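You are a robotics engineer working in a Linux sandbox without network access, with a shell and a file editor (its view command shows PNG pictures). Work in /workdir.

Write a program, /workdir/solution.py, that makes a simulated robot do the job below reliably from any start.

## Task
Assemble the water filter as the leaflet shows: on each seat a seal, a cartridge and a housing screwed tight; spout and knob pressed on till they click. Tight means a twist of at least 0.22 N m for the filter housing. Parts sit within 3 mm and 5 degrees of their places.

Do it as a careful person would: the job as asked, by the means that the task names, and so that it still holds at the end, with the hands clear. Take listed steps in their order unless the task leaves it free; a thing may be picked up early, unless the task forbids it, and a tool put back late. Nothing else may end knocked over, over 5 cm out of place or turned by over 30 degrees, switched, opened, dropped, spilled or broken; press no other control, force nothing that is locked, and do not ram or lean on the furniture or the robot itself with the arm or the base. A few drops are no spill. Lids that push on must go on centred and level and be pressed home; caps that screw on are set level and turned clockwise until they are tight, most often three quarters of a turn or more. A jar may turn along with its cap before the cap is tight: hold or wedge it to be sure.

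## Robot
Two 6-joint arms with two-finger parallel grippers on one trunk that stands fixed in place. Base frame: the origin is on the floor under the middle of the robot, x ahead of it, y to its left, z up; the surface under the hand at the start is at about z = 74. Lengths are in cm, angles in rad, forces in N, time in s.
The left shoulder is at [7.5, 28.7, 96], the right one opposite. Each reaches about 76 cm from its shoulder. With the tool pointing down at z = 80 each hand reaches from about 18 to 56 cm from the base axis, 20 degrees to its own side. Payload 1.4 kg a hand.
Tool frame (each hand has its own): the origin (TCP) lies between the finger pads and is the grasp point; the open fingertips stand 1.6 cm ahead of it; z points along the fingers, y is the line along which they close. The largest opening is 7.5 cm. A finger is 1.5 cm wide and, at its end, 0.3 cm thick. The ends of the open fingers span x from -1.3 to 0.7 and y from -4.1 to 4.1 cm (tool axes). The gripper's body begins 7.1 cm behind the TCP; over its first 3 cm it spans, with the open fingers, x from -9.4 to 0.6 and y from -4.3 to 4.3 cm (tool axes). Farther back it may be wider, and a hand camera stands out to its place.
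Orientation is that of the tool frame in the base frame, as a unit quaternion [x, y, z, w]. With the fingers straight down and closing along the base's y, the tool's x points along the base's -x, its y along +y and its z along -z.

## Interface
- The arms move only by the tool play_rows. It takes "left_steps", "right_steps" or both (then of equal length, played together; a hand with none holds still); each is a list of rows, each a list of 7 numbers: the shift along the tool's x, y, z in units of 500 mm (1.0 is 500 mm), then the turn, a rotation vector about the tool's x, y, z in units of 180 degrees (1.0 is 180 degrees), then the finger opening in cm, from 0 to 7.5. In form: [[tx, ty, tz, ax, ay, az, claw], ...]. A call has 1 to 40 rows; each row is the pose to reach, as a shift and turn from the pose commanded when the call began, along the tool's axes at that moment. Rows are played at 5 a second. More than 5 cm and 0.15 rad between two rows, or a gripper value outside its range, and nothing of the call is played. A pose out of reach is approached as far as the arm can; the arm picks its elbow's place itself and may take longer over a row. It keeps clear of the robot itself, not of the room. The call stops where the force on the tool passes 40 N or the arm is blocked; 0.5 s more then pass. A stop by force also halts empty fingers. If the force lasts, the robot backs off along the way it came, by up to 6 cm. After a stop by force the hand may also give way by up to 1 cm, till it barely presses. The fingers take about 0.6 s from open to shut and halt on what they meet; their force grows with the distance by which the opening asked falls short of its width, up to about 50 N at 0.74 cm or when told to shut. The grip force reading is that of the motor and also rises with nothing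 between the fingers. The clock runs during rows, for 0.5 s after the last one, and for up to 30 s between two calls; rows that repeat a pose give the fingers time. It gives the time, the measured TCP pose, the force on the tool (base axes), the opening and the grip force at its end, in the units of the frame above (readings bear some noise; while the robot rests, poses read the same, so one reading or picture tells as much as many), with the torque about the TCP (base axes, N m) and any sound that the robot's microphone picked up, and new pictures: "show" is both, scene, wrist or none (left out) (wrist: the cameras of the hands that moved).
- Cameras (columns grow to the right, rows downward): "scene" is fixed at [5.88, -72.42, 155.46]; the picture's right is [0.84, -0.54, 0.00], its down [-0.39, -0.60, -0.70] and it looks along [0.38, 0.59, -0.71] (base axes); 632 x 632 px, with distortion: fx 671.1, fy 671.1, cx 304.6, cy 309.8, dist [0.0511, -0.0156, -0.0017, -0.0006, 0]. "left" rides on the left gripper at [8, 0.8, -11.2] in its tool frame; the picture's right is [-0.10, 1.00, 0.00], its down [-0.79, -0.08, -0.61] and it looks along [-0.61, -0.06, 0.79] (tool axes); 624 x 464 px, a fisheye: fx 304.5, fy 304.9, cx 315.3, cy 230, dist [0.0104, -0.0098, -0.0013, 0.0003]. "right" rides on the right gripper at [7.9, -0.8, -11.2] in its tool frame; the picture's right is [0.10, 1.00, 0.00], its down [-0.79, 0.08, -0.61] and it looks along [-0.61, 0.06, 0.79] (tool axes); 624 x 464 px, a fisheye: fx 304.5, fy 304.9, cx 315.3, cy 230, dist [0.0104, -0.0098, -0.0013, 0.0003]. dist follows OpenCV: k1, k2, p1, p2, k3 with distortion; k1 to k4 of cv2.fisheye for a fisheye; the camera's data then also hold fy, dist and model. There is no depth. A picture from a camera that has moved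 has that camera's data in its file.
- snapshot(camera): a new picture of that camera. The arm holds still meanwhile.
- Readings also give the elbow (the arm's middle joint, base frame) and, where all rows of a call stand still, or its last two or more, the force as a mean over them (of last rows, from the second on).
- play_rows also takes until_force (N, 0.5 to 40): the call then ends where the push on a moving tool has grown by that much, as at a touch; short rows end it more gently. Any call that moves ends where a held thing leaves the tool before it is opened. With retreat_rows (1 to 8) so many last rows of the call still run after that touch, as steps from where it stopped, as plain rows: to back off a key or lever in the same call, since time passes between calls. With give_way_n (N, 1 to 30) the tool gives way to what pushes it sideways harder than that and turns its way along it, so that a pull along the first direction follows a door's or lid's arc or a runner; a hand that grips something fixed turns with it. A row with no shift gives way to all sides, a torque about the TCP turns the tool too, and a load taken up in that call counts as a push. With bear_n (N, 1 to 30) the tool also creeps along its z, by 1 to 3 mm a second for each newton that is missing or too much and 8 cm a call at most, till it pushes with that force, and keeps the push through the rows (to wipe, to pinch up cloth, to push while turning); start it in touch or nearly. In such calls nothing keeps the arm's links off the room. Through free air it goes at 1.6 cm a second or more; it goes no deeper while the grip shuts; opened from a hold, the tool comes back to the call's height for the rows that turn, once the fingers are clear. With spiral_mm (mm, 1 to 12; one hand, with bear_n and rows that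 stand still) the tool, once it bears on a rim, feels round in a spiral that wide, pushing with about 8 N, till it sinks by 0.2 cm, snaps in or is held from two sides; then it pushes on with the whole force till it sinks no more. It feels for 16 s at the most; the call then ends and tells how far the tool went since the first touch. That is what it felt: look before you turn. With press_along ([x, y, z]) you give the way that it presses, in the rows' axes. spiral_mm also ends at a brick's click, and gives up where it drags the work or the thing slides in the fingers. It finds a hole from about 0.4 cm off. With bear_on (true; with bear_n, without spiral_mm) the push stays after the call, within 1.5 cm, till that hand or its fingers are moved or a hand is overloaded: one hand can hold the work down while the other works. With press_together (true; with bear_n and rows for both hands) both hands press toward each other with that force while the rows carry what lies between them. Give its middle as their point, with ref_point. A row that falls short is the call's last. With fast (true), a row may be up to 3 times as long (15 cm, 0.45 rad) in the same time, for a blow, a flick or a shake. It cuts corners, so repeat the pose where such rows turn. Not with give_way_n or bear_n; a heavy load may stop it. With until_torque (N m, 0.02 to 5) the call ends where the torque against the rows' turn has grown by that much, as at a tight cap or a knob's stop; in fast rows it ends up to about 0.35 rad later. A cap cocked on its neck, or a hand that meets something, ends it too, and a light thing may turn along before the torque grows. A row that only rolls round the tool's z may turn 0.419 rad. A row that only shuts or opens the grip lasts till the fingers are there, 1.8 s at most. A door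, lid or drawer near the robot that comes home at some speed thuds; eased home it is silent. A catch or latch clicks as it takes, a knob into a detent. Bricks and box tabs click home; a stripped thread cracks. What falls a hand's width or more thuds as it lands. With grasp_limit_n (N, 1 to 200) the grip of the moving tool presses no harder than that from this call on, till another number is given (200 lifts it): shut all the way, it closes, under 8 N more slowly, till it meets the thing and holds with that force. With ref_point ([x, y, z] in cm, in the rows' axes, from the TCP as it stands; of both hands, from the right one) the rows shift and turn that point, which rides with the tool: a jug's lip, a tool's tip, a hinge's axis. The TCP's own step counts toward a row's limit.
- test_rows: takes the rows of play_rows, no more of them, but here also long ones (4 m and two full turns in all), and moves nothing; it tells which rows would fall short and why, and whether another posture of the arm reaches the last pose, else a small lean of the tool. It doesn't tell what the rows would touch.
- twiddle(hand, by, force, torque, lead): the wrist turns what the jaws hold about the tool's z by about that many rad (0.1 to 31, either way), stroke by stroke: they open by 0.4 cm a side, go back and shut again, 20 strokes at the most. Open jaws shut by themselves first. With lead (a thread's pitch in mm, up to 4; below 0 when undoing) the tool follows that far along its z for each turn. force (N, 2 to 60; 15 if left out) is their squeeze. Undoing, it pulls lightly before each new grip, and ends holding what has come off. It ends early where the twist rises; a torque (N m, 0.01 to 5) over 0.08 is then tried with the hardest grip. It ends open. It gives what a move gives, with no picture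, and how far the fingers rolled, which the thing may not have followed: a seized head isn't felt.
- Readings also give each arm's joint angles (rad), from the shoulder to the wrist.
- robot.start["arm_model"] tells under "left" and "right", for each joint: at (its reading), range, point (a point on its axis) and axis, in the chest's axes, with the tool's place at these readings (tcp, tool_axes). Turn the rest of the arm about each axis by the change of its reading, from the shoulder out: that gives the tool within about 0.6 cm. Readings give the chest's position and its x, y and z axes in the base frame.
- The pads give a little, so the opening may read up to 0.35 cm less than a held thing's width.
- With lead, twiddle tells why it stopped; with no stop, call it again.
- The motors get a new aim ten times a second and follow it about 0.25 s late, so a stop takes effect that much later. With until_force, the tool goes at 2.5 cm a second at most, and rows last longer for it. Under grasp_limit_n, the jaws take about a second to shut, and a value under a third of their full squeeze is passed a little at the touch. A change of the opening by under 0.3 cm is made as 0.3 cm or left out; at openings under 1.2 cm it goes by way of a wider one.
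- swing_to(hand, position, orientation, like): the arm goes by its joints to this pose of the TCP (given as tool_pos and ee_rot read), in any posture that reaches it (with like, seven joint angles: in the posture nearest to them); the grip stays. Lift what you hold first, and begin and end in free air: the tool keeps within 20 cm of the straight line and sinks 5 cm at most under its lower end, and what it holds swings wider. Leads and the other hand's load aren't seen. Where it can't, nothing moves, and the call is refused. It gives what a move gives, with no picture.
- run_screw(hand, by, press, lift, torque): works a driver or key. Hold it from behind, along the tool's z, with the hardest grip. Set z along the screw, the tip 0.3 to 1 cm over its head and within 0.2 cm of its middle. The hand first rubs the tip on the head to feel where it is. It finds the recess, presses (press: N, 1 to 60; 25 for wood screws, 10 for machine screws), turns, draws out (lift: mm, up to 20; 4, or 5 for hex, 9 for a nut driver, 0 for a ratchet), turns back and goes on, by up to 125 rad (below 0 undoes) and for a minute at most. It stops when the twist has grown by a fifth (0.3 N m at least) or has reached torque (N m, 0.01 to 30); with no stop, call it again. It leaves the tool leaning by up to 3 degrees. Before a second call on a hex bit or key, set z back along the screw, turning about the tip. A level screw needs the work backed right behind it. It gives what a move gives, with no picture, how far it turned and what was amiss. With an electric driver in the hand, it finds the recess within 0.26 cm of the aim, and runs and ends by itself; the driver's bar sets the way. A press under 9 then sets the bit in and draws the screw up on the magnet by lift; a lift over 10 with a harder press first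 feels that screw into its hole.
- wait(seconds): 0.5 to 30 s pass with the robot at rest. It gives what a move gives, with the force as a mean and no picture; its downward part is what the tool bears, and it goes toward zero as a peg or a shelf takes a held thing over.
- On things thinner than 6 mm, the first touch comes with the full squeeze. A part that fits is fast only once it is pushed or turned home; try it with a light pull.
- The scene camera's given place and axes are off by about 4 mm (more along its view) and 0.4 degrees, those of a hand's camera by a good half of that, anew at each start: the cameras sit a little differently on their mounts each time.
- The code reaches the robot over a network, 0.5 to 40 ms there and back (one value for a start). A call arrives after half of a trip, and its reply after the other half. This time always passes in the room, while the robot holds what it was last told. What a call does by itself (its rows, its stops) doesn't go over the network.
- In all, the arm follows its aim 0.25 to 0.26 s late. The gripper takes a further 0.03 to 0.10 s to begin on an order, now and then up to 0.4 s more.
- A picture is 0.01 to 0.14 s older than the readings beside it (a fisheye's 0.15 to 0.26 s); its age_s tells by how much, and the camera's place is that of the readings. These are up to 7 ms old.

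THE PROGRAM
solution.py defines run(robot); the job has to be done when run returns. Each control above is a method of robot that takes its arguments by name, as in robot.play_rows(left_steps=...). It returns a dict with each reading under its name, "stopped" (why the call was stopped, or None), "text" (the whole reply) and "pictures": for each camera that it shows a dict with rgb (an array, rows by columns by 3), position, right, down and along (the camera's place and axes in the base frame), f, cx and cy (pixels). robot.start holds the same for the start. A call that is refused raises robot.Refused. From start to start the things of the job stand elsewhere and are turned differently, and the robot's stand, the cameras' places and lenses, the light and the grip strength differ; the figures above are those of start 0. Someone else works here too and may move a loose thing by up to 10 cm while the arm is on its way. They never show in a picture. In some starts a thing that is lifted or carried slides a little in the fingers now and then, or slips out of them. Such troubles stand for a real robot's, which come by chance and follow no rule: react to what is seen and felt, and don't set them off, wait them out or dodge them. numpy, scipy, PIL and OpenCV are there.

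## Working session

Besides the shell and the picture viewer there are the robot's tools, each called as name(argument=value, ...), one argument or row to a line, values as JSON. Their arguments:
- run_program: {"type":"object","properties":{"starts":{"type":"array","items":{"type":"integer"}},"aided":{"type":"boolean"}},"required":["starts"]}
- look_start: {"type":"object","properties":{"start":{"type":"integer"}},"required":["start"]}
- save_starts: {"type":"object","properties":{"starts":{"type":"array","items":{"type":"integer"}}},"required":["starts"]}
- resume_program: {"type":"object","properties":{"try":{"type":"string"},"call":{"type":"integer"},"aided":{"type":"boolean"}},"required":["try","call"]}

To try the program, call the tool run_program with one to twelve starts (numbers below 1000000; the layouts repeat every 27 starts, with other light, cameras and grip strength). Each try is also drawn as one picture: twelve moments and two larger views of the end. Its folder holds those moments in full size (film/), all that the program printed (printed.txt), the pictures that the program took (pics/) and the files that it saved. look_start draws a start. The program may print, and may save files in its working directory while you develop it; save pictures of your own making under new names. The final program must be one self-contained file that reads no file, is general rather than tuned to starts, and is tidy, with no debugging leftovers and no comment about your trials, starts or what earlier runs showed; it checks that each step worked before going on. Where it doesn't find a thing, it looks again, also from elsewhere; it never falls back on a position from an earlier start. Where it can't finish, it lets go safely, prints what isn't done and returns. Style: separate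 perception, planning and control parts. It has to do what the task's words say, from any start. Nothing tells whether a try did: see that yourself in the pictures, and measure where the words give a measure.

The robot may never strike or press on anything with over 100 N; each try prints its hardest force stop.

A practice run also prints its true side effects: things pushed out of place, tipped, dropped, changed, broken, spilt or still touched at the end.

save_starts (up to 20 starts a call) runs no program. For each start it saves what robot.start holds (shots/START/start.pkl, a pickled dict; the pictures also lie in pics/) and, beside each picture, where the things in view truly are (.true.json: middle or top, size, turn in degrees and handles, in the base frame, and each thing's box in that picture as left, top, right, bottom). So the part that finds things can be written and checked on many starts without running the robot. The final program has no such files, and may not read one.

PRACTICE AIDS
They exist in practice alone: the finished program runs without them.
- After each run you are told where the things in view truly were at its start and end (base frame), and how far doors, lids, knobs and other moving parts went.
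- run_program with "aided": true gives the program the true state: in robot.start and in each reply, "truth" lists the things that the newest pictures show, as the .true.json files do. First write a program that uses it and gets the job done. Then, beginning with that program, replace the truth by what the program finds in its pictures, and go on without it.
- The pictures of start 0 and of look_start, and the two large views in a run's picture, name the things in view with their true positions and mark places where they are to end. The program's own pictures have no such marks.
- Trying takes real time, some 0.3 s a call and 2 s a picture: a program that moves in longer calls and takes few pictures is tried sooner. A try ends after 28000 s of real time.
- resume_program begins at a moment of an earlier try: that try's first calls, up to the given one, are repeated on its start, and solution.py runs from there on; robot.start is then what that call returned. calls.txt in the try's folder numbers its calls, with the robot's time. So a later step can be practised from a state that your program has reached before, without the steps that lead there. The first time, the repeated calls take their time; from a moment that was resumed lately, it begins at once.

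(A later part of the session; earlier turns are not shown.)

```bash
cd /workdir && cat src/c1* src/c2* dev/wrap.py
```

```text
# ======================================================================================
# Models of the parts. A part's frame has its origin in the face that is set down on the
# filter base, and z up. The base's frame has x toward the tap end.
# ======================================================================================

TABLE = 74.0
BASE_LEVEL, DECK, NECK_TOP, PEG_TOP = TABLE + 0.5, 3.1, 4.5, 6.1
NECK_RADIUS, PEG_RADIUS, HOUSING_HOME = 2.31, 0.59, 3.6
SEATS = (-11.5, -2.7, 6.1)
KNOB_STEM, SPOUT_STUB = np.array([13.5, -3.03, 4.85]), np.array([13.5, 2.26, 5.6])
SEAL_INNER, SEAL_OUTER, SEAL_HEIGHT = 2.39, 2.87, 0.52
BEND, HOLDER_PEG = np.array([3.0, 0, 12.6]), np.array([-3.0, 0, 3])
SEEN, WOOD, FOREIGN, TIMBER, RED, ORANGE, BLUE, BLACK, PALE, GREY = 2 ** np.arange(10, dtype=np.uint16)

# For each sort of edge: a mix of red, green and blue that is higher inside, whether its sign is
# to be trusted, the least slope that counts and how far off (pixels) it may be found.
EDGES = {
    "deck": (0, 0, 1, True, 12, 1), "foot": (-0.4, 0, 1, True, 4, 1), "dot": (0, 0, -1, True, 8, 1),
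    "shade": (-0.3, -0.5, -0.2, True, 2, 1), "any": (0.3, 0.5, 0.2, False, 3, 1), "brass": (1, 1, -2, True, 12, 1),
    "red": (1, -1.8, 0, True, 8, 1.5), "blue": (-1, 0, 1, True, 7, 1), "orange": (1, 0, -2, True, 9, 1),
    "black": (-0.6, -0.4, 0, True, 5, 1), "white": (0, 0.3, 0.7, False, 4, 1), "clear": (-0.55, 0, 1, True, 2, 2),
    "collar": (-1, 0, 1, True, 5, 3.5), "chrome": (-0.5, 0.5, 0.5, False, 4, 1.3),
    "timber": (0.4, 0.6, 0, True, 4, 1), "finger": (-0.6, -0.3, -0.1, True, 5, 1),
}


@dataclass
class Outline:
    """Points on the outline of a thing, the outline's direction there and the way out of the thing."""
    points: np.ndarray
    tangents: np.ndarray
    outward: np.ndarray
    sorts: np.ndarray

    def __getitem__(self, keep):
        return Outline(self.points[keep], self.tangents[keep], self.outward[keep], self.sorts[keep])

    def moved(self, T):
        return Outline(apply(T, self.points), self.tangents @ T[:3, :3].T, self.outward @ T[:3, :3].T, self.sorts)

    @cached_property
    def table(self):
        return np.array([EDGES[sort] for sort in self.sorts], np.float32).reshape(-1, 6)

    def facing(self, eye):
        return self[dot(eye - self.points, self.outward) > 0]


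def edge(sort, points, tangents, outward):
    points, tangents, outward = np.broadcast_arrays(points, tangents, outward)
    return Outline(points, tangents, outward, np.full(len(points), sort))


def joined(outlines):
    return Outline(*[np.concatenate([getattr(o, name) for o in outlines])
                     for name in ("points", "tangents", "outward", "sorts")])


def segment(sort, a, b, count, outward):
    t = 0.1 + 0.8 * (np.arange(count)[:, None] + 0.5) / count
    return edge(sort, a + t * (b - a), unit(b - a), outward)


def spokes(count):
    return rz(np.arange(count) * 2 * np.pi / count) @ X


def circle(sort, centre, radius, count):
    out = spokes(count)
    return edge(sort, centre + radius * out, np.cross(Z, out), out)


def swept(sort, eye, spine, out, width, low, high, fillet, inner=False):
    """Outline of a rounded section, `width` deep, that is swept along a level curve."""
    tangents = np.cross(Z, out)
    normal = unit(np.cross(tangents, spine + (low + high) / 2 * Z - eye))
    normal *= np.where((dot(normal, out) > 0) != inner, 1, -1)[:, None]
    points = spine - (width - fillet if inner else fillet) * out + fillet * normal
    points[:, 2] += np.where(normal[:, 2] > 0, high - fillet, low + fillet)
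    return edge(sort, points, tangents, normal)


def rims(sort, eye, radius, low, high, fillet, count, wall=None):
    """Outline of the ends of a cylinder or, with a wall, of the hole in it."""
    out = spokes(count)
    return swept(sort, eye, radius * out, out, wall, low, high, fillet, wall is not None)


def flanks(sort, eye, centre, radius, low, high, count):
    """The two straight sides of an upright cylinder."""
    way = (eye - centre)[:2]
    spread = np.arccos(min(radius / norm(way), 1))
    out = rz(np.arctan2(way[1], way[0]) + np.repeat([spread, -spread], count)) @ X
    heights = np.tile(np.linspace(low, high, count), 2)[:, None]
    return edge(sort, centre * [1, 1, 0] + radius * out + heights * Z, Z, out)


def deck_border():
    """Points round the base's body, and the way out at each."""
    points, outs = [], []
    for quarter in range(4):
        a, b, count = (16.5, 5.5, 18) if quarter % 2 == 0 else (5.5, 16.5, 58)
        along = ((np.arange(count) + 0.5) / count * 2 - 1)[:, None] * (b - 1.87)
        corner = rz((np.arange(6) + 0.5) * np.pi / 12) @ X
        R = rz(quarter * np.pi / 2).T
        points += [(a * X + along * Y) @ R, (1.87 * corner + [a - 1.87, b - 1.87, 0]) @ R]
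        outs += [np.tile(X, (count, 1)) @ R, corner @ R]
    return np.vstack(points), np.vstack(outs)


DECK_BORDER = deck_border()


def base_body_outline(eye):
    border, out = DECK_BORDER
    near = dot(eye - border, out) > 0
    return joined([swept("deck", eye, border, out, 0, 0, DECK, 0.3)[~near],
                   edge("foot", border, np.cross(Z, out), out - Z)[near]]
                  + [circle("dot", np.array([x, -4.2, DECK]), 0.7, 14) for x in SEATS])


def deck_outline(eye):
    border, out = DECK_BORDER
    return edge("deck", border - 0.1 * out + (DECK - 0.1) * Z, np.cross(Z, out), out)


def base_outline(eye):
    pieces = [base_body_outline(eye), flanks("brass", eye, KNOB_STEM, 0.37, 4.0, 4.6, 4)]
    for x in SEATS:
        pieces += [circle("shade", x * X + DECK * Z, NECK_RADIUS, 30).facing(eye),
                   flanks("any", eye, x * X, PEG_RADIUS, NECK_TOP + 0.3, PEG_TOP - 0.4, 4)]
    return joined(pieces)


def seal_outline(eye):
    return joined([rims("red", eye, SEAL_OUTER, 0, SEAL_HEIGHT, 0.07, 48),
                   rims("red", eye, SEAL_OUTER, 0, SEAL_HEIGHT, 0.07, 40, SEAL_OUTER - SEAL_INNER)])


def cartridge_outline(colour, eye):
    glare = 0.035 if colour == "white" else 0.015
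    return joined([rims(colour, eye, 1.9 + glare, 0.3 * (colour == "orange"), 7.5, 0.3, 40),
                   flanks(colour, eye, 0 * X, 1.84 + glare, 0.8, 6.4, 14)])


def knob_outline(eye):
    return joined([rims("blue", eye, 1.37, 0, 1.9, 0.12, 40), flanks("blue", eye, 0 * X, 1.37, 0.3, 1.6, 6)])


def housing_outline(eye):
    out = spokes(40)
    near = dot(eye - 2.8 * out, out) > 0
    mouth = edge("blue", 2.81 * out, np.cross(Z, out), -Z)
    sort, radius = ("collar", 2.6) if eye[2] > 2.5 else ("blue", 2.81)
    shoulder = edge(sort, radius * out + 1.6 * Z, np.cross(Z, out), Z)
    dome = rims("clear", eye, 2.59, 1.6, 9.7, 0.55, 24)
    return joined([mouth[near | (eye[2] < 0)], shoulder[near], flanks("blue", eye, 0 * X, 2.83, 0.2, 1.4, 5),
                   flanks("clear", eye, 0 * X, 2.6, 2.8, 8.8, 10), dome[dome.points[:, 2] > 5]])


def spout_spine():
    """Points along the middle of the spout's tube, and its direction at each."""
    turn = ry(np.linspace(0, np.pi, 17))
    points = [np.linspace(4.4, 12, 14)[:, None] * Z, BEND - 3 * turn @ X, [[6, 0, 12], [6, 0, 11.5]]]
    return np.vstack(points), np.vstack([np.tile(Z, (14, 1)), turn @ Z, [-Z, -Z]])


SPOUT_SPINE = spout_spine()


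def spout_outline(eye):
    spine, way = SPOUT_SPINE
    side = unit(np.cross(way, spine - eye))
    flange = rims("chrome", eye, 1.27, 0, 0.5, 0.05, 24)
    return joined([edge("chrome", spine + 0.38 * s * side, way, s * side) for s in (1, -1)]
                  + [flanks("chrome", eye, 0 * X, 1.03, 1.0, 2.6, 6), flange[flange.points[:, 2] < 0.25]])


def board_outline(length, width, eye):
    corners = np.array([[1, 1], [-1, 1], [-1, -1], [1, -1], [1, 1]]) @ [X * length / 2, Y * width / 2] + Z
    return joined([segment("timber", a, b, int(norm(b - a) * 1.3), np.cross(unit(b - a), Z))
                   for a, b in itertools.pairwise(corners)])


def holder_outline(eye):
    return joined([board_outline(12, 7, eye), flanks("shade", eye, HOLDER_PEG, 0.5, 1.2, 2.2, 12)])


def finger_outline(hand, eye):
    """The wide open fingers and their rack, in the tool's frame; `hand` is 1 for left, -1 for right."""
    rim = np.array([[-4.1, 3.94, -2.24], [-0.75, 3.79, 1.66], [0.51, 3.81, 1.71], [0.53, 4.08, 1.76],
                    [0.52, 4.58, -0.99], [0.51, 6.04, -4.45], [0.96, 5.92, -5.58]])
    rack = np.array([[0.65, 0.6, -6.34], [0.64, 3, -6.33], [0.6, 0.24, -6.5], [0.01, 0.25, -7.11]]) * [1, hand, 1]
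    pieces = [segment("finger", *rack[:2], 10, Z), segment("finger", *rack[2:], 4, -hand * Y)]
    for mirror in ([1, 1, 1], [1, -1, 1]):
        pieces += [segment("finger", a * mirror, b * mirror, count, out * mirror)
                   for a, b, count, out in zip(rim, rim[1:], (16, 4, 3, 10, 12, 5), (-Y, -Y, Z, Y, Y, Y))]
    return joined(pieces)


@dataclass
class Solid:
    """An upright box with rounded upright edges, or only its wall. A cylinder is one, too."""
    frame: np.ndarray
    half: np.ndarray
    corner: float = 0.0
    wall: float = 0.0

    def moved(self, T):
        return Solid(T @ self.frame, self.half, self.corner, self.wall)

    def grown(self, margin):
        return Solid(self.frame, self.half + margin, self.corner + margin, self.wall and self.wall + 2 * margin)

    def distance(self, points):
        p = abs((points - self.frame[:3, 3]) @ self.frame[:3, :3]) - self.half
        x, y, z = p[..., 0] + self.corner, p[..., 1] + self.corner, p[..., 2]
        side = np.hypot(np.maximum(x, 0), np.maximum(y, 0)) + np.minimum(np.maximum(x, y), 0) - self.corner
        if self.wall:
            side = abs(side + self.wall / 2) - self.wall / 2
        return np.hypot(np.maximum(side, 0), np.maximum(z, 0)) + np.minimum(np.maximum(side, z), 0)

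    def surface(self, margin):
        """Points round the solid, a margin outside it."""
        out = spokes(12) @ rz(np.pi / 12)
        ring = np.sign(out) * (self.half - self.corner) + (self.corner + margin) * out
        ring = np.vstack([ring + t * (np.roll(ring, 1, 0) - ring) for t in (0, 1 / 3, 2 / 3)])
        heights = np.linspace(-1, 1, 2 + int(self.half[2] / 3)) * (self.half[2] + margin)
        return apply(self.frame, (ring + heights[:, None, None] * Z).reshape(-1, 3))


def box(x, y, z, corner=0.0):
    spans = np.array([x, y, z], float)
    return Solid(pose(p=spans.mean(1)), np.ptp(spans, axis=1) / 2, corner)


def cylinder(radius, low, high, centre=0 * X, wall=0.0):
    middle = [centre[0], centre[1], (low + high) / 2]
    return Solid(pose(p=middle), np.array([radius, radius, (high - low) / 2]), radius, wall)


def rod(radius, a, b):
    return cylinder(radius, 0, norm(b - a)).moved(pose(turn_onto(Z, unit(b - a)), a))


def balls(radius, points):
    points = np.asarray(points, float).reshape(-1, 3)
    return np.c_[points, np.full(len(points), radius)]


def column(radius, low, high):
    """Balls that fill a cylinder."""
    size = min(radius / 2, (high - low) / 2)
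    heights = np.linspace(low + size, high - size, 1 + int((high - low) / size / 2))
    return balls(size, (radius - size) * spokes(8) + heights[:, None, None] * Z)


@dataclass
class Grasps:
    """Ways to hold a part: the tool's pose in the part's frame, the openings and a price for each."""
    poses: np.ndarray
    width: np.ndarray
    opening: np.ndarray
    price: np.ndarray

    def __add__(self, other):
        return Grasps(*map(np.concatenate, zip(vars(self).values(), vars(other).values())))


def grasps(rows):
    return Grasps(*map(np.array, zip(*rows)))


def across(height, lean, depth, turn=0):
    """The tool's pose when it leans by an angle and its fingertips reach past a point on the axis."""
    return pose(rz(turn * DEG) @ ry(-lean * DEG) @ DOWN, height * Z) @ pose(p=(depth - 1.6) * Z)


def pinch(lean, below, ahead):
    """The tool's pose across a wall that runs along x; the lower corner of the fingertips lies below and ahead."""
    corner = [ahead * np.sign(lean), 0, -below]
    return pose(ry(-lean * DEG) @ DOWN, corner) @ pose(p=[-0.65 * np.sign(lean), 0, -1.6])


def stretched(heights, depths, width, opening):
    """Many shallow grasps of a round part, in fine steps."""
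    return grasps((across(height, lean, depth, turn), width, opening, max(depths) - depth) for height in heights
                  for depth in depths for lean in np.arange(-135, 136, 5) for turn in (0, 5, 10))


LEANS = (-135, -120, -105, -90, -75, -60, -45, -30, -15, 0, 10, 20, 30, 38, 45, 52, 60, 68, 75, 82, 90, 105, 120, 135)


@dataclass(eq=False)
class Kind:
    """All that is known of a sort of thing."""
    name: str
    outline: object           # gives the outline as seen from an eye
    solids: list
    paints: list              # colours, each with the solids that show it
    rests: tuple = (pose(),)  # its poses at rest on a level surface at height 0
    balls: np.ndarray = None
    grasps: Grasps = None
    squeeze: float = 30.0
    round: bool = False       # a turn about its z changes nothing
    floors: tuple = (0,)      # heights above the table at which it may rest
    sure: float = 0.5         # the share of its outline that must be found
    turning: Grasps = None    # ways to turn or press it on its site
    far: Grasps = None        # ways to take it at the end of the arms' reach

    @cached_property
    def centre(self):
        points = np.vstack([solid.surface(0) for solid in self.solids])
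        return (points.min(0) + points.max(0)) / 2


def lying(radius):
    return pose(ry(np.pi / 2), radius * Z)


def cartridge(name, colour):
    body = [cylinder(1.9, 0, 7.5)]
    return Kind(name + " cartridge", partial(cartridge_outline, name), body, [(colour, body)],
                (pose(), lying(1.9)), column(1.9, 0, 7.5),
                grasps((across(height, lean, 1.2), 3.7, 5.8, 0.2 * (height < 6) + abs(lean) / 150)
                       for height in (6, 4.5) for lean in LEANS), round=True,
                far=stretched((6.7,), (0.6, 1.1), 3.7, 5.4))


def seal():
    ring = [cylinder(SEAL_OUTER, 0, SEAL_HEIGHT, wall=SEAL_OUTER - SEAL_INNER)]
    return Kind("seal", seal_outline, ring, [(RED, ring)], (pose(),), balls(0.3, 2.63 * spokes(16) + 0.25 * Z),
                grasps((shifted(pinch(lean, below, 0.6 * ((lean / 45) ** 2 - 1)), 2.68 * side * Y), 0.47, 1.3,
                        abs(lean - 10) / 100 + 1.5 * (below < 0))
                       for lean in (-10, 10, 20, 30, 38, 45, 52, 58) for side in (1, -1) for below in (0.42, -0.08)),
                squeeze=12, round=True, floors=(1.6, 0, 4.2))


def housing():
    collar, body = cylinder(2.85, 0, 1.6), cylinder(2.7, 1.6, 9.9)
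    return Kind("housing", housing_outline, [collar, body], [(BLUE, [collar]), (GREY, [body])],
                (lying(2.8), pose()), column(2.85, 0, 10),
                grasps((across(height, lean, 1.3), 5.54, opening, abs(height - 7) / 15 + (opening < 7) / 2)
                       for height in (7.8, 6.3, 4.5) for lean in LEANS for opening in (7.4, 6.4)), round=True,
< truncated lines 347-404 >
             cylinder(6, 88, 100, [6, 29]), cylinder(6, 88, 100, [6, -29])]

LOOSE, LOST, HELD, FITTED = "loose", "lost", "held", "fitted"


@dataclass(eq=False)
class Thing:
    kind: Kind
    pose: np.ndarray          # if it is lost, where it was last
    state: str = LOOSE

    @property
    def centre(self):
        return apply(self.pose, self.kind.centre)

    @property
    def solids(self):
        return [solid.moved(self.pose) for solid in self.kind.solids]


@dataclass(eq=False)
class Site:
    """A place on the filter base, with the heights of a part's underside as it goes on."""
    name: str
    kind: Kind
    spot: np.ndarray
    entry: float              # here it meets what it goes over
    rest: float               # this far it sinks without force
    thing: Thing = None

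    def pose(self, base, height):
        return base @ pose(p=[self.spot[0], self.spot[1], height])


class World:
    """What is known of the table and of the things on it."""

    def __init__(self):
        self.base, self.things = None, []
        self.walls = list(FURNITURE)
        self.table = np.zeros((0, 3))     # points well inside the table's edges

    def all(self, *states, kind=None):
        return [thing for thing in self.things if thing.state in states and kind in (None, thing.kind)]

    def lacks(self, kind):
        return len(self.all(LOOSE, HELD, FITTED, kind=kind)) < INVENTORY[kind]

    def add(self, thing):
        """Enters a thing that has been found, in place of the nearest lost one of its kind."""
        lost = self.all(LOST, kind=thing.kind)
        if lost:
            self.things.remove(min(lost, key=lambda other: norm(other.centre - thing.centre)))
        self.things.append(thing)

    def solids(self, *without):
        """The obstacles. A lost thing counts as one until it has been found elsewhere."""
        things = [thing for thing in self.all(LOOSE, LOST, FITTED) if thing not in without]
        return self.walls + [solid for thing in things for solid in thing.solids]

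    def coming(self, kind):
        """The solids that may stand on the seats by the time that a part of a kind is needed."""
        shapes = [] if kind is SEAL else kind.solids if kind in CARTRIDGES else HOUSING.solids
        return [solid.moved(self.base.pose @ pose(p=[x, 0, NECK_TOP])) for x in SEATS for solid in shapes]

    def blockers(self, thing):
        """The solids that may hide a part of a thing."""
        return [solid.grown(0.25 * (thing is self.base)) for other in self.all(LOOSE, FITTED)
                if other is not thing and norm(other.centre - thing.centre) < 32
                and (other.kind is not SEAL or thing is self.base) for solid in other.solids]

    def place_base(self, base):
        if self.base is None:
            self.base = Thing(BASE, base, FITTED)
            self.things.append(self.base)
        move = base @ inv(self.base.pose)
        for thing in self.all(FITTED):
            thing.pose = move @ thing.pose


def clearance(points, radii, solids, limit=3.0):
    """How far each ball stays from the nearest solid, up to a limit."""
    flat = points.reshape(-1, 3)
    radii = np.broadcast_to(radii, points.shape[:-1]).ravel()
    least = np.full(len(flat), float(limit))
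    low, high = (flat.T - radii - limit).copy(), (flat.T + radii + limit).copy()
    lowest, highest = low.min(1, initial=np.inf), high.max(1, initial=-np.inf)
    for solid in solids:
        extent, middle = abs(solid.frame[:3, :3]) @ solid.half, solid.frame[:3, 3]
        if (lowest < middle + extent).all() and (highest > middle - extent).all():
            near = np.flatnonzero(((low < (middle + extent)[:, None]) & (high > (middle - extent)[:, None])).all(0))
            least[near] = np.minimum(least[near], solid.distance(flat[near]) - radii[near])
    return least.reshape(points.shape[:-1])


def arm_solids(model, q):
    """A generous hull of a whole arm."""
    frames = model.frames(q)
    joints = [frames[0][:3, 3] - 7 * Z, frames[1][:3, 3], frames[2][:3, 3], apply(frames[2], [6, 0, 6]),
              frames[3][:3, 3], apply(frames[-1], [-4.4, 0, -14])]
    hand = [box((-10, 1.5), (-6.5, 6.5), (-17, -5)), box((-5, 1), (-5.5, 5.5), (-5, 2)), box((0, 11), (-2, 2), (-14, -9))]
    return ([rod(5, a - 3 * unit(b - a), b + 3 * unit(b - a)) for a, b in itertools.pairwise(joints)]
            + [solid.moved(frames[-1]) for solid in hand])


# ---- development recorder and tracer (not part of the final program)
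import pickle as _pk, time as _tm, os as _os, traceback as _tb
RESUME = None; PARTS = 99
class Enough(Exception): pass
np.set_printoptions(precision=2, suppress=True, linewidth=250)
_S = dict(n=0, depth=0, fits=[], truth=[], last=None, out=None, rig=None, sites=None, done=None, k=0)
def say(*a): print('%3d %s' % (_S['n'], ' ' * _S['depth']) + ' '.join(' '.join(str(x).split()).replace('[ ', '[').replace(' ]', ']') for x in a), file=_S['out'], flush=True)
class Recorder:
    def __init__(s, robot, start=None):
        s.robot = robot; s.Refused = robot.Refused; s.start = start or robot.start; s.live = 'offline' not in vars(type(robot))
        if s.live: s.f = open('calls.pkl', 'wb')
        s.save('start', {}, robot.start)
    def save(s, name, kw, r):
        if 'time' in r: _S['last'] = r
        if r.get('truth'): _S['truth'] = r['truth']
        if not s.live: return
        q = dict(r); q['pictures'] = {c: {k: v for k, v in p.items() if k != 'rgb'} for c, p in (r.get('pictures') or {}).items()}
        for c, p in (r.get('pictures') or {}).items(): cv2.imwrite('c%03d_%s.png' % (_S['n'], c), p['rgb'][:, :, ::-1], [cv2.IMWRITE_PNG_COMPRESSION, 1])
        _pk.dump((name, kw, q), s.f); s.f.flush()
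    def call(s, name, kw):
        r = getattr(s.robot, name)(**kw); _S['n'] += 1; s.save(name, kw, r)
        if r.get('stopped') or r.get('heard') or 'out of reach' in r['text']: say('!!', (r.get('stopped') or '')[:90], r.get('heard') or '', 'OUT OF REACH' * ('out of reach' in r['text']))
        return r
    def play_rows(s, **kw): return s.call('play_rows', kw)
    def snapshot(s, **kw): return s.call('snapshot', kw)
_TN = {'seal': 'sealing', 'housing': 'housing', 'spout': 'swivel', 'knob': 'knob', 'seal rest': 'rest', 'spout holder': 'holder', 'filter base': 'filter base'}
def _true(th):
    n = _TN.get(th.kind.name, th.kind.name.split()[0]); l = [t for t in _S['truth'] if n in t['name']]
    return min(l, key=lambda t: norm(np.array(t['centre']) - th.centre)) if l else None
def _tt(th, local=False):
    t = _true(th)
    if not t: return ''
    b = [x for x in _S['truth'] if 'filter base' in x['name']]
    if local and b:
        B = pose(rz(b[0]['yaw'] * DEG), b[0]['centre'][:2] + [74.5]) @ pose(p=X)
        return '| T %s tilt %d yaw %d' % (apply(inv(B), t['centre']) - th.kind.centre[2] * Z, t['tilt'], wrap((t['yaw'] - b[0]['yaw']) * DEG) / DEG)
    return '| T %s tilt %d yaw %d' % (np.array(t['centre']), t['tilt'], t['yaw'])
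def _lean(T): return 'lean%d' % np.degrees(np.arccos(-T[2, 2]))
def _sup(): return ' '.join('%.2f/%.2f' % f for f in _S['fits'][-3:])
def _hook(owner, name, before=None, after=None):
    f = owner[name] if isinstance(owner, dict) else getattr(owner, name)
    def g(*a, **k):
        if before: say(name, *before(*a, **k)); _S['depth'] += 1
        _S['fits'] = []; t = _tm.process_time()
        try: r = f(*a, **k)
        finally: _S['depth'] -= bool(before)
        t = _tm.process_time() - t
        if after:
            o = after(r, *a, **k)
            if o: say(name, *o, 'cpu%.0f' % t if t > 2 and not before else '')
        return r
    if isinstance(owner, dict): owner[name] = g
    else: setattr(owner, name, g)
_G = globals(); _fit_pose = fit_pose
def fit_pose(*a, **k):
    r = _fit_pose(*a, **k); _S['fits'].append((r.support, r.in_view)); return r
def _leg(l): return ('none',) if not l else (l.side, '%.1f' % l.price, l.thing.centre, _lean(l.take) if l.take is not None else '', 'o%.1f' % l.opening, *(('->', 'site' if l.stop.site else l.leave[:3, 3], _lean(l.leave)) if l.stop else ()))
def _rel(world, base):
    a = _S['rig'].busy
    if not a.load or base is None: return ''
    H = inv(base) @ a.load.pose; return 'held at %s tilt %s %s' % (H[:3, 3], np.degrees(H[:2, 2]).round(), _tt(a.load, True))
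_hook(_G, 'plan_leg', None, lambda r, *a, **k: _leg(r))
_hook(_G, 'plan_rescue', None, lambda r, w, m, t: (t.kind.name,) + _leg(r))
_hook(_G, 'bring_forward', lambda r: ())
_hook(_G, 'plan_rest', None, lambda r, *a, **k: _leg(r))
_hook(_G, 'plan_stroke', None, lambda r, m, t, a, s: (m.side, 'want %d' % np.degrees(a)) + (('none',) if not r else ('%.1f' % r.price, _lean(r.tools[0]), '%d deg' % np.degrees(r.angle), r.opening)))
_hook(_G, 'follow', None, lambda r, w, v, t: (t.kind.name, 'NONE' if r is None else apply(r, t.kind.centre) - t.centre, _sup(), _tt(t) if r is None else '') if r is None or _S.get('picking') else None)
_hook(_G, 'sight_base', None, lambda r, w, v, k=None: ('NONE' if r is None else '%s %.1f' % ((r - (w.base.pose if k is None else k))[:3, 3], np.degrees(gap(r, w.base.pose if k is None else k)[1])), _sup(), _rel(w, r)))
_hook(_G, 'fit_held', None, lambda r, w, v, t, g: ('KEPT' if r is g else '%s %.1f' % (apply(r, t.kind.centre) - apply(g, t.kind.centre), np.degrees(angle_between(r[:3, 2], g[:3, 2]))), _sup(), 'w%.2f' % _S['last'][v.side + '_opening']))
_hook(_G, 'fit_seated', None, lambda r, w, v, s, b: ('NONE' if r is None else '%s tilt %s yaw %d' % (r[:3, 3] - s.spot * [1, 1, 0], np.degrees(r[:2, 2]).round(), np.degrees(heading(r[:3, 0]))), _sup(), _tt(s.thing, True)))
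_hook(_G, 'review', None, lambda r, w, v: ('CHANGED', [t.kind.name for t in w.all(LOST)]) if r else None)
_hook(World, 'add', None, lambda r, w, t: (t.kind.name, t.centre, _tt(t)))
_hook(_G, 'turn_once', None, lambda r, a, p: ('twist %.2f' % a.twist, 'rest', len(r), 'grip %.0f' % a.reading[a.side + '_grip_force'], 'lag', (a.tool - a.command)[:3, 3]))
_hook(Arm, 'shut', None, lambda r, a, w, s: ('w%.2f' % a.reading[a.side + '_opening'], 'of', w))
_hook(Arm, 'press', None, lambda r, a, f, p: ('%.0f N' % norm(f), 'clicks', a.clicks))
_hook(Rig, 'search', lambda r, k: (k.name,))
def _percept(name):
    f = _G[name]
    def g(world, view, *a):
        if not hasattr(view, 'free'): return f(world, view, *a)
        if _S.get('pf') is None: _S['pf'] = open(_S.get('pfname', 'percepts.pkl'), 'wb')
        T = world.things; enc = lambda x: ('T', T.index(x)) if isinstance(x, Thing) else ('S', x.name, T.index(x.thing)) if isinstance(x, Site) else x
        d = dict(name=name, n=_S['n'], view={k: v for k, v in vars(view).items() if k not in ('rgb', 'free')}, free=cv2.imencode('.png', view.free)[1], truth=_S['truth'],
                 things=[(t.kind.name, t.pose.copy(), t.state) for t in T], args=[enc(x) for x in a], opening=_S['last'].get(str(view.side) + '_opening'))
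        d['result'] = r = f(world, view, *a); _pk.dump(d, _S['pf']); _S['pf'].flush(); return r
    _G[name] = g
for _n in ('follow', 'sight_base', 'fit_held', 'fit_seated'): _percept(_n)
_pick = pick_up
def pick_up(*a):
    _S['picking'] = 1
    try: return _pick(*a)
    finally: _S['picking'] = 0
for _n in ('pick_up', 'set_down', 'put_on', 'begin_stroke'): _hook(_G, _n, lambda *a, **k: ('t%.0f' % _S['last']['time'],))
_hook(_G, 'plan_touch', None, lambda r, m, s, l, st, so: ('push' if st is PUSH_IN else 'draw', '%.1f' % r[0], l, _lean(r[1][0])))
_hook(Arm, 'slide', None, lambda r, a, *t, **k: (len(t), 'lag', (a.tool - a.command)[:3, 3], 'F', np.array(a.reading[a.side + '_contact_force'])))
_hook(_G, 'let_go', lambda a: ('lag', (a.tool - a.command)[:3, 3]))
_init = Mishap.__init__
def _mishap(s, text): _init(s, text); say('MISHAP', text[:150])
Mishap.__init__ = _mishap
_KINDS = {k.name: k for k in (*INVENTORY, BASE)}
def _state():
    rig, T = _S['rig'], _S['rig'].world.things; ix = lambda t: None if t is None else T.index(t)
    return dict(call=_S['n'], things=[(t.kind.name, t.pose, t.state) for t in T], walls=[vars(w) for w in rig.world.walls], table=rig.world.table, gains=rig.eyes.gains,
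                sites=[ix(s.thing) for s in _S['sites']], done=[s in _S['done'] for s in _S['sites']],
                arms={k: dict({n: getattr(a, n) for n in ('aim', 'opening', 'grip', 'held_width', 'open_width', 'clicks')}, load=ix(a.load), parameters=a.model.parameters, mount=a.model.mount,
                              reading={x: y for x, y in a.reading.items() if x != 'pictures'}) for k, a in rig.arms.items()})
def _restore(rig, sites, done, d):
    w = rig.world; w.things = [Thing(_KINDS[n], p, s) for n, p, s in d['things']]; w.base = w.things[0]; w.walls = [Solid(**x) for x in d['walls']]; w.table = d['table']; rig.eyes.gains = d['gains']
    for s, i, x in zip(sites, d['sites'], d['done']):
        s.thing = None if i is None else w.things[i]
        if x: done.add(s)
    for k, a in rig.arms.items():
        x = dict(d['arms'][k]); a.model.set_parameters(x.pop('parameters')); a.model.mount = x.pop('mount'); i = x.pop('load'); a.load = None if i is None else w.things[i]; vars(a).update(x)
    _S['n'] = d['call']
def _keep():
    if not getattr(_S['rig'].robot, 'live', 0): return
    _pk.dump(_state(), open('s%03d.pkl' % _S['n'], 'wb'))
_fit = fit
def fit(rig, site):
    if site in _S['done']: return True
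    _S['k'] += 1
    if _S['k'] > PARTS: raise Enough
    _keep(); say('=====', site.name, 't%.0f' % _S['last']['time'], 'cpu%.0f' % _tm.process_time()); return _fit(rig, site)
def _finisher(f):
    def g(rig, arm, site): _keep(); say('--', f.__name__, 't%.0f' % _S['last']['time']); return f(rig, arm, site)
    return g
FINISHES = {k: _finisher(f) for k, f in FINISHES.items()}
_assemble = assemble
def assemble(rig, sites, done):
    _S.update(sites=sites, done=done)
    if RESUME: _restore(rig, sites, done, _pk.load(open('/workdir/runs/%s/s%03d.pkl' % RESUME, 'rb')))
    say('base', rig.world.base.pose[:3, 3], '%.1f' % np.degrees(heading(rig.world.base.pose[:3, 0])), [len(m.sightings) for m in rig.models.values()], 'lacks', [k.name for k in INVENTORY if rig.world.lacks(k)])
    return _assemble(rig, sites, done)
_survey = Rig.survey
def _surv(rig):
    _S['rig'] = rig
    if not RESUME: _survey(rig)
Rig.survey = _surv
_run = run
def run(robot):
    _S['out'] = _S['out'] or open('out.txt', 'w'); start = None
    if RESUME:
        d = '/workdir/runs/' + RESUME[0]
        while not _os.path.exists(d + '/c000_scene.png') or _os.path.exists(d + '/from.txt'): d = '/workdir/runs/' + open(d + '/from.txt').read()
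        start = _pk.load(open(d + '/calls.pkl', 'rb'))[2]; open('from.txt', 'w').write(RESUME[0]); _S['n'] = RESUME[1]
        for c, p in start['pictures'].items(): p['rgb'] = np.ascontiguousarray(cv2.imread(d + '/c000_%s.png' % c)[:, :, ::-1])
    try: _run(Recorder(robot, start))
    except Enough: pass
    except Exception: say(_tb.format_exc()); raise
    say('end t%.0f cpu%.0f' % (_S['last']['time'], _tm.process_time()))
```

```bash
cd /workdir && sed -n 143,208p src/c2*
```

```text
    return Kind("housing", housing_outline, [collar, body], [(BLUE, [collar]), (GREY, [body])],
                (lying(2.8), pose()), column(2.85, 0, 10),
                grasps((across(height, lean, 1.3), 5.54, opening, abs(height - 7) / 15 + (opening < 7) / 2)
                       for height in (7.8, 6.3, 4.5) for lean in LEANS for opening in (7.4, 6.4)), round=True,
                turning=grasps((across(height, lean, 1.3), 5.54, opening, 7.4 - opening + (height < 7.5) / 4)
                               for height in (7.6, 6.8) for lean in (0, 10, 20, 30, 38, 45, 52, 60)
                               for opening in (7.4, 6.8)),
                far=stretched((1.6, 4, 6.5, 8.8), (0.5, 1), 5.6, 6.7))


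def knob():
    body = [cylinder(1.38, 0, 1.9)]
    return Kind("knob", knob_outline, body, [(BLUE, body)], (pose(), lying(1.38)), column(1.38, 0, 1.9),
                grasps((across(1.25, lean, 0.45), 2.68, 4.6, abs(lean - 10) / 100) for lean in LEANS), round=True,
                turning=grasps((across(1.25, lean, 0.45), 2.68, 4.6, lean / 40) for lean in (0, 10, 20, 30, 38, 45, 52)),
                far=stretched((1.3,), (0.15, 0.4), 2.68, 4.2))


def spout():
    spine, way = SPOUT_SPINE
    tube = [rod(0.45, a, b) for a, b in itertools.pairwise(spine[[0, 14, 18, 22, 26, 30, 32]])]
    socket = [cylinder(1.45, 0, 0.5), cylinder(1.25, 0, 3.2), cylinder(0.8, 3.2, 4.4)]
    places = [pose(np.c_[along * way[i], np.cross(face * Y, along * way[i]), face * Y], spine[i])
              for i in (2, 4, 9, 16, 19, 22, 25, 28, 31) for along in (1, -1) for face in (1, -1)]
    return Kind("spout", spout_outline, socket + tube, [(GREY, socket[:2]), (GREY, tube)],
                tuple(pose(ry(93.5 * DEG) @ rz(side * np.pi / 2), 1.4 * Z) for side in (1, -1)),
                np.vstack([balls(1.3, np.array([[1.2], [2.6]]) * Z), balls(0.55, spine[::2])]),
                grasps((place @ pinch(lean, below, 0.3), 0.78, 2.4, (below < 0.5) / 2 + (norm(place[:3, 3] - 6 * Z) / 8) ** 2)
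                       for place in places for lean in (-28, -22, -15, 0, 15, 28, 38, 45, 52) for below in (0.8, 0.35)),
                squeeze=200, floors=(0, 1), sure=0.3,
                turning=grasps((across(height, lean, 1.0), 0.78, 3.0, (lean - 62) / 30 + (height > 6) / 3)
                               for height in (5.3, 6.3) for lean in (63, 68, 75)),
                far=grasps((place @ pose(rx(roll * DEG)) @ pinch(lean, 0.45, 0.3), 0.78, 2.4,
                            abs(roll) / 30 + (norm(place[:3, 3] - 6 * Z) / 8) ** 2)
                           for place in places for lean in range(-30, 56, 5) for roll in range(-27, 28, 9)))


def filter_base():
    body = box((-16.5, 16.5), (-5.5, 5.5), (-0.5, DECK), 1.87)
    fittings = [rod(0.8, np.array([-18.5, 0, 1.5]), 1.5 * Z - 16 * X), cylinder(0.4, DECK, KNOB_STEM[2], KNOB_STEM),
                cylinder(0.5, DECK, SPOUT_STUB[2], SPOUT_STUB)]
    seats = [cylinder(radius, DECK, top, x * X) for x in SEATS
             for radius, top in ((NECK_RADIUS, NECK_TOP), (PEG_RADIUS, PEG_TOP))]
    return Kind("filter base", base_outline, [body] + fittings + seats, [(PALE, [body])], (pose(p=0.5 * Z),))


def board(name, outline, length, fittings):
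    plate = box((-length / 2, length / 2), (-3.5, 3.5), (0, 1))
    return Kind(name, outline, [plate] + fittings, [(TIMBER, [plate])], sure=0.55)


SEAL, HOUSING, KNOB, SPOUT, BASE = seal(), housing(), knob(), spout(), filter_base()
CARTRIDGES = (cartridge("white", PALE), cartridge("black", BLACK), cartridge("orange", ORANGE))
SEAL_REST = board("seal rest", partial(board_outline, 25, 7), 25,
                  [box((-12.5, 12.5), sorted((0.95 * side, 1.48 * side)), (0, 1.6)) for side in (1, -1)])
HOLDER = board("spout holder", holder_outline, 12, [cylinder(0.55, 0, HOLDER_PEG[2], HOLDER_PEG)])
INVENTORY = {HOUSING: 3, **dict.fromkeys(CARTRIDGES, 1), KNOB: 1, SEAL: 3, SPOUT: 1, SEAL_REST: 1, HOLDER: 1}
SITES = ([(f"seal on seat {n + 1}", SEAL, x * X, NECK_TOP, DECK) for n, x in enumerate(SEATS)]
         + [(kind.name, kind, x * X, PEG_TOP, 4.6) for kind, x in zip(CARTRIDGES, SEATS)]
         + [(f"housing on seat {n + 1}", HOUSING, x * X, 12.1, 4.3) for n, x in enumerate(SEATS)]
         + [("knob", KNOB, KNOB_STEM, KNOB_STEM[2], 3.85), ("spout", SPOUT, SPOUT_STUB, SPOUT_STUB[2], 3.85)])
FURNITURE = [box((-100, 200), (-200, 200), (0, TABLE)), box((-50, 16.5), (-45, 45), (0, 88.5)), cylinder(8, 88, 170),
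             cylinder(6, 88, 100, [6, 29]), cylinder(6, 88, 100, [6, -29])]

LOOSE, LOST, HELD, FITTED = "loose", "lost", "held", "fitted"
```

```bash
cd /workdir && cat src/d3*; grep -h -B6 -A3 "refused" runs/030_start{27,28,37}/out.txt | cut -c1-170
```

```text
def follow(world, view, thing):
    """The pose of a loose thing as a view shows it, or None if it isn't about where it was."""
    for search in (0, 1.5):
        fit = fit_resting(view, thing.kind, thing.pose, world.blockers(thing), search=search)
        if fit.support > thing.kind.sure + 0.15 * (search == 0) and fit.in_view > 0.25:
            return fit.pose
    return None


def sight_base(world, view, known=None):
    """The filter base as a view shows it, or None. A sighting from nearly the same place may be given."""
    blockers = world.blockers(world.base)
    if known is not None:
        fit = fit_pose(view, base_outline, known, [0.004] * 3 + [0.2] * 3, (7, 4, 3, 2), pose(p=known[:3, 3]),
                       blockers + Thing(BASE, known).solids[1:])
        if fit.support > 0.7:
            return fit.pose
    fit = fit_base(view, world.base.pose, blockers, 0.012, 0.7, 16)
    if fit.support < 0.7:
        fit = find_base(view, world.base.pose[:3, 3], 13)
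    if fit is None:
        return None
    distance, angle = gap(levelled(fit.pose), world.base.pose)
    if fit.in_view > 0.3 and (distance > 1.2 or angle > 2.5 * DEG):
        world.place_base(levelled(fit.pose))
    return fit.pose


def review(world, view):
    """Checks all that a view should show and seeks what is lacking; tells whether anything has changed."""
    before = world.base.pose
    if share_in_view(view, world.base, world.blockers(world.base)) > 0.45:
        sight_base(world, view)
    changed = world.base.pose is not before
    for thing in world.all(LOOSE):
        if norm(thing.centre - view.eye) < 42 and share_in_view(view, thing, world.blockers(thing)) > 0.6:
            seen = follow(world, view, thing)
            if seen is None:
                thing.state, changed = LOST, True
            elif norm(apply(seen, thing.kind.centre) - thing.centre) > 1.2:
                thing.pose, changed = seen, True
    if any(world.lacks(kind) for kind in INVENTORY):
        changed |= complete(world, chart_of(world, [view]))
    return changed


def fit_held(world, view, thing, grip):
    """The pose of a held part in the tool's frame. Between the pads it may have slid and swung."""
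    kind, pads = thing.kind, view.tool @ pose(p=1.0 * Z)
    guess = thing.pose = view.tool @ grip
    blockers = world.blockers(thing)
    roll, swing, play = (0.15, 0.12, 0.25) if kind is SEAL else (0.001, 0.001, 0.06)
    fit = fit_pose(view, kind.outline, guess, (roll, swing, roll, 0.3, play, 0.3), (9, 6, 4, 3, 2), pads, blockers)
    if fit.support < kind.sure + 0.3:
        starts = variations(guess, pads, (0.2 * (kind is SEAL), 0.2, 0, 0.7, 0, 0.7), (0.2, 0.2, 1, 0.7, 1, 0.7))
        slid = best_fit(view, kind.outline, starts, (roll, max(swing, 0.06), roll, 0.3, play, 0.3), pads, blockers)
        if slid.support > fit.support + (0.3 if kind is SPOUT else 0.17):
            fit = slid
    return inv(view.tool) @ fit.pose if fit.support > kind.sure - 0.1 else grip


def fit_seated(world, view, site, base):
    """The pose, in the filter base's frame, of the part on a site; None if the view shows none there."""
    thing, frame = site.thing, site.pose(base, site.rest)
    guess = base @ inv(world.base.pose) @ thing.pose
    blockers = [solid.moved(base @ inv(world.base.pose)) for solid in world.blockers(thing)]
    outline = site.kind.outline
    if site.kind is SEAL:
        hanging = [pose(ry(tilt * DEG), [offset, 0, lift + 2.85 * np.sin(tilt * DEG)])
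                   for tilt in (0, 6, 12, 18, 24) for offset in (0, 0.4, 0.8, 1.2, 1.6) for lift in (0, 0.35, 0.7, 1.1)]
        poses, spread = (frame @ pose(ROUND)[:, None] @ np.array(hanging)).reshape(-1, 4, 4), [0.1] * 3 + [0.3] * 3
        starts = poses[np.argsort(view.rank(outline(apply(inv(guess), view.eye)), poses, 3))[-12:]]
    else:
        starts = variations(guess, frame, (0, 0, 0.6 * (site.kind is SPOUT), 0, 0, 1.2), (1, 1, 0.06, 1, 1, 0.4))
        spread = (0.004, 0.004, 0.002, 0.05, 0.05, 0.3)
    fit = fit_pose(view, outline, guess, spread, (6, 4, 3, 2), frame, blockers)
    other = best_fit(view, outline, starts, spread, frame, blockers)
    if other.support > fit.support + (0.2 if site.kind is SPOUT else 0.05):
        fit = other
    return inv(base) @ fit.pose if fit.support > 0.42 else None
144 shut w5.46 of 5.54 
145 turn_once twist 0.07 rest 0 grip 30 lag [0. -0.03 -0.09] 
148 shut w5.46 of 5.54 
149 turn_once twist -0.06 rest 0 grip 30 lag [-0.03 -0.05 0.05] 
152 shut w5.46 of 5.54 
153 !! stopped in row 4 (right hand): the torque grew by the amount asked; the commanded pose is  
153 MISHAP a move was refused: row 1 steps farther than a row can; nothing moved
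153 let_go lag [0. 0. 0.]
155 -- screw_tight t480
155 plan_stroke left want -360 2.4 lean59 119 deg 7.4 
--
216 shut w5.53 of 5.54 
217 turn_once twist 0.07 rest 0 grip 29 lag [0.04 -0.25 -0.13] 
220 shut w5.53 of 5.54 
221 turn_once twist -0.01 rest 0 grip 29 lag [0.03 -0.16 -0.11] 
224 shut w5.53 of 5.54 
225 !! stopped in row 4 (left hand): the torque grew by the amount asked; the commanded pose is n  
225 MISHAP a move was refused: row 1 steps farther than a row can; nothing moved
225 let_go lag [0. 0. 0.]
227 -- screw_tight t691
227 plan_stroke left want -360 1.9 lean52 135 deg 7.4 
--
228 begin_stroke t694
229  sight_base [-0.03 -0.12 -0.01] 0.1 0.98/0.20  
231  shut w5.53 of 5.54 
232 slide 2 lag [-0.09 -0.08 -0.64] F [0.5 1.5 -1.6] 
235 shut w5.53 of 5.54 
236 !! stopped in row 3 (left hand): the torque grew by the amount asked; the commanded pose is n  
236 MISHAP a move was refused: row 1 steps farther than a row can; nothing moved
236 let_go lag [0. 0. 0.]
238 -- screw_tight t715
238 plan_stroke left want -360 1.9 lean52 135 deg 7.4 
--
171 shut w5.46 of 5.54 
172 turn_once twist -0.06 rest 0 grip 29 lag [0.09 -0.12 -0.55] 
176 shut w5.46 of 5.54 
177 turn_once twist -0.02 rest 0 grip 29 lag [0.06 -0.23 0.16] 
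181 shut w5.45 of 5.54 
182 !! stopped in row 4 (left hand): the torque grew by the amount asked; the commanded pose is n  
182 MISHAP a move was refused: row 1 steps farther than a row can; nothing moved
182 let_go lag [0. 0. 0.]
184 -- screw_tight t556
184 plan_stroke left want -360 2.1 lean59 135 deg 7.4 
--
238 shut w5.52 of 5.54 
239 turn_once twist 0.04 rest 0 grip 26 lag [0.04 -0.14 -0.23] 
242 shut w5.52 of 5.54 
243 turn_once twist -0.03 rest 0 grip 30 lag [0.07 -0.14 -0.06] 
246 shut w5.49 of 5.54 
247 !! stopped in row 18 (left hand): the torque grew by the amount asked; the commanded pose is  
247 MISHAP a move was refused: row 1 steps farther than a row can; nothing moved
247 let_go lag [0. 0. 0.]
249 -- screw_tight t760
249 plan_stroke left want -360 1.8 lean29 140 deg 7.4 
--
264 shut w5.51 of 5.54 
265 turn_once twist 0.04 rest 0 grip 27 lag [-0.14 -0.19 0.12] 
268 shut w5.51 of 5.54 
269 turn_once twist 0.05 rest 0 grip 29 lag [-0.13 -0.16 0.01] 
272 shut w5.51 of 5.54 
273 !! stopped in row 16 (right hand): the torque grew by the amount asked; the commanded pose is  
273 MISHAP a move was refused: row 1 steps farther than a row can; nothing moved
273 let_go lag [0. 0. 0.]
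275 -- screw_tight t862
275 plan_stroke left want -360 3.5 lean38 100 deg 7.4 
--
276 begin_stroke t867
277  sight_base [-0.08 0.16 0.06] 0.2 1.00/0.36  
279  shut w5.51 of 5.54 
280 slide 2 lag [-0.12 0.02 -0.36] F [-4.6 -2. 0.] 
283 shut w5.53 of 5.54 
284 !! stopped in row 3 (right hand): the torque grew by the amount asked; the commanded pose is  
284 MISHAP a move was refused: row 1 steps farther than a row can; nothing moved
284 let_go lag [0. 0. 0.]
286 -- screw_tight t887
286 plan_stroke left want -360 5.0 lean38 105 deg 6.8 
--
287 begin_stroke t890
288  sight_base [-0.25 -0.1 0.23] 0.2 1.00/0.38  
290  shut w5.53 of 5.54 
291 slide 2 lag [0.07 -0.03 -0.47] F [-3.3 0.3 -0.6] 
294 shut w5.53 of 5.54 
295 !! stopped in row 3 (right hand): the torque grew by the amount asked; the commanded pose is  
295 MISHAP a move was refused: row 1 steps farther than a row can; nothing moved
295 let_go lag [0. 0. 0.]
297 -- screw_tight t912
297 plan_stroke left want -360 5.0 lean38 105 deg 6.8 
--
298 begin_stroke t916
299  sight_base [-0.13 -0.21 0.25] 0.2 1.00/0.37  
301  shut w5.53 of 5.54 
302 slide 2 lag [0.03 -0.01 -0.3] F [3. 0.4 -0.4] 
305 shut w5.53 of 5.54 
306 !! stopped in row 3 (right hand): the torque grew by the amount asked; the commanded pose is  
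306 MISHAP a move was refused: row 1 steps farther than a row can; nothing moved
306 let_go lag [0. 0. 0.]
308 -- screw_tight t938
308 plan_stroke left want -360 5.0 lean38 105 deg 6.8 
--
309 begin_stroke t942
310  sight_base [-0.24 -0.17 0.29] 0.2 1.00/0.38  
312  shut w5.54 of 5.54 
313 slide 2 lag [0.08 -0.06 -0.85] F [1.1 1.2 -1.] 
316 shut w5.54 of 5.54 
317 !! stopped in row 3 (right hand): the torque grew by the amount asked; the commanded pose is  
317 MISHAP a move was refused: row 1 steps farther than a row can; nothing moved
317 let_go lag [0. 0. 0.]
319 -- screw_tight t964
319 plan_stroke left want -360 5.0 lean38 105 deg 6.8 
```

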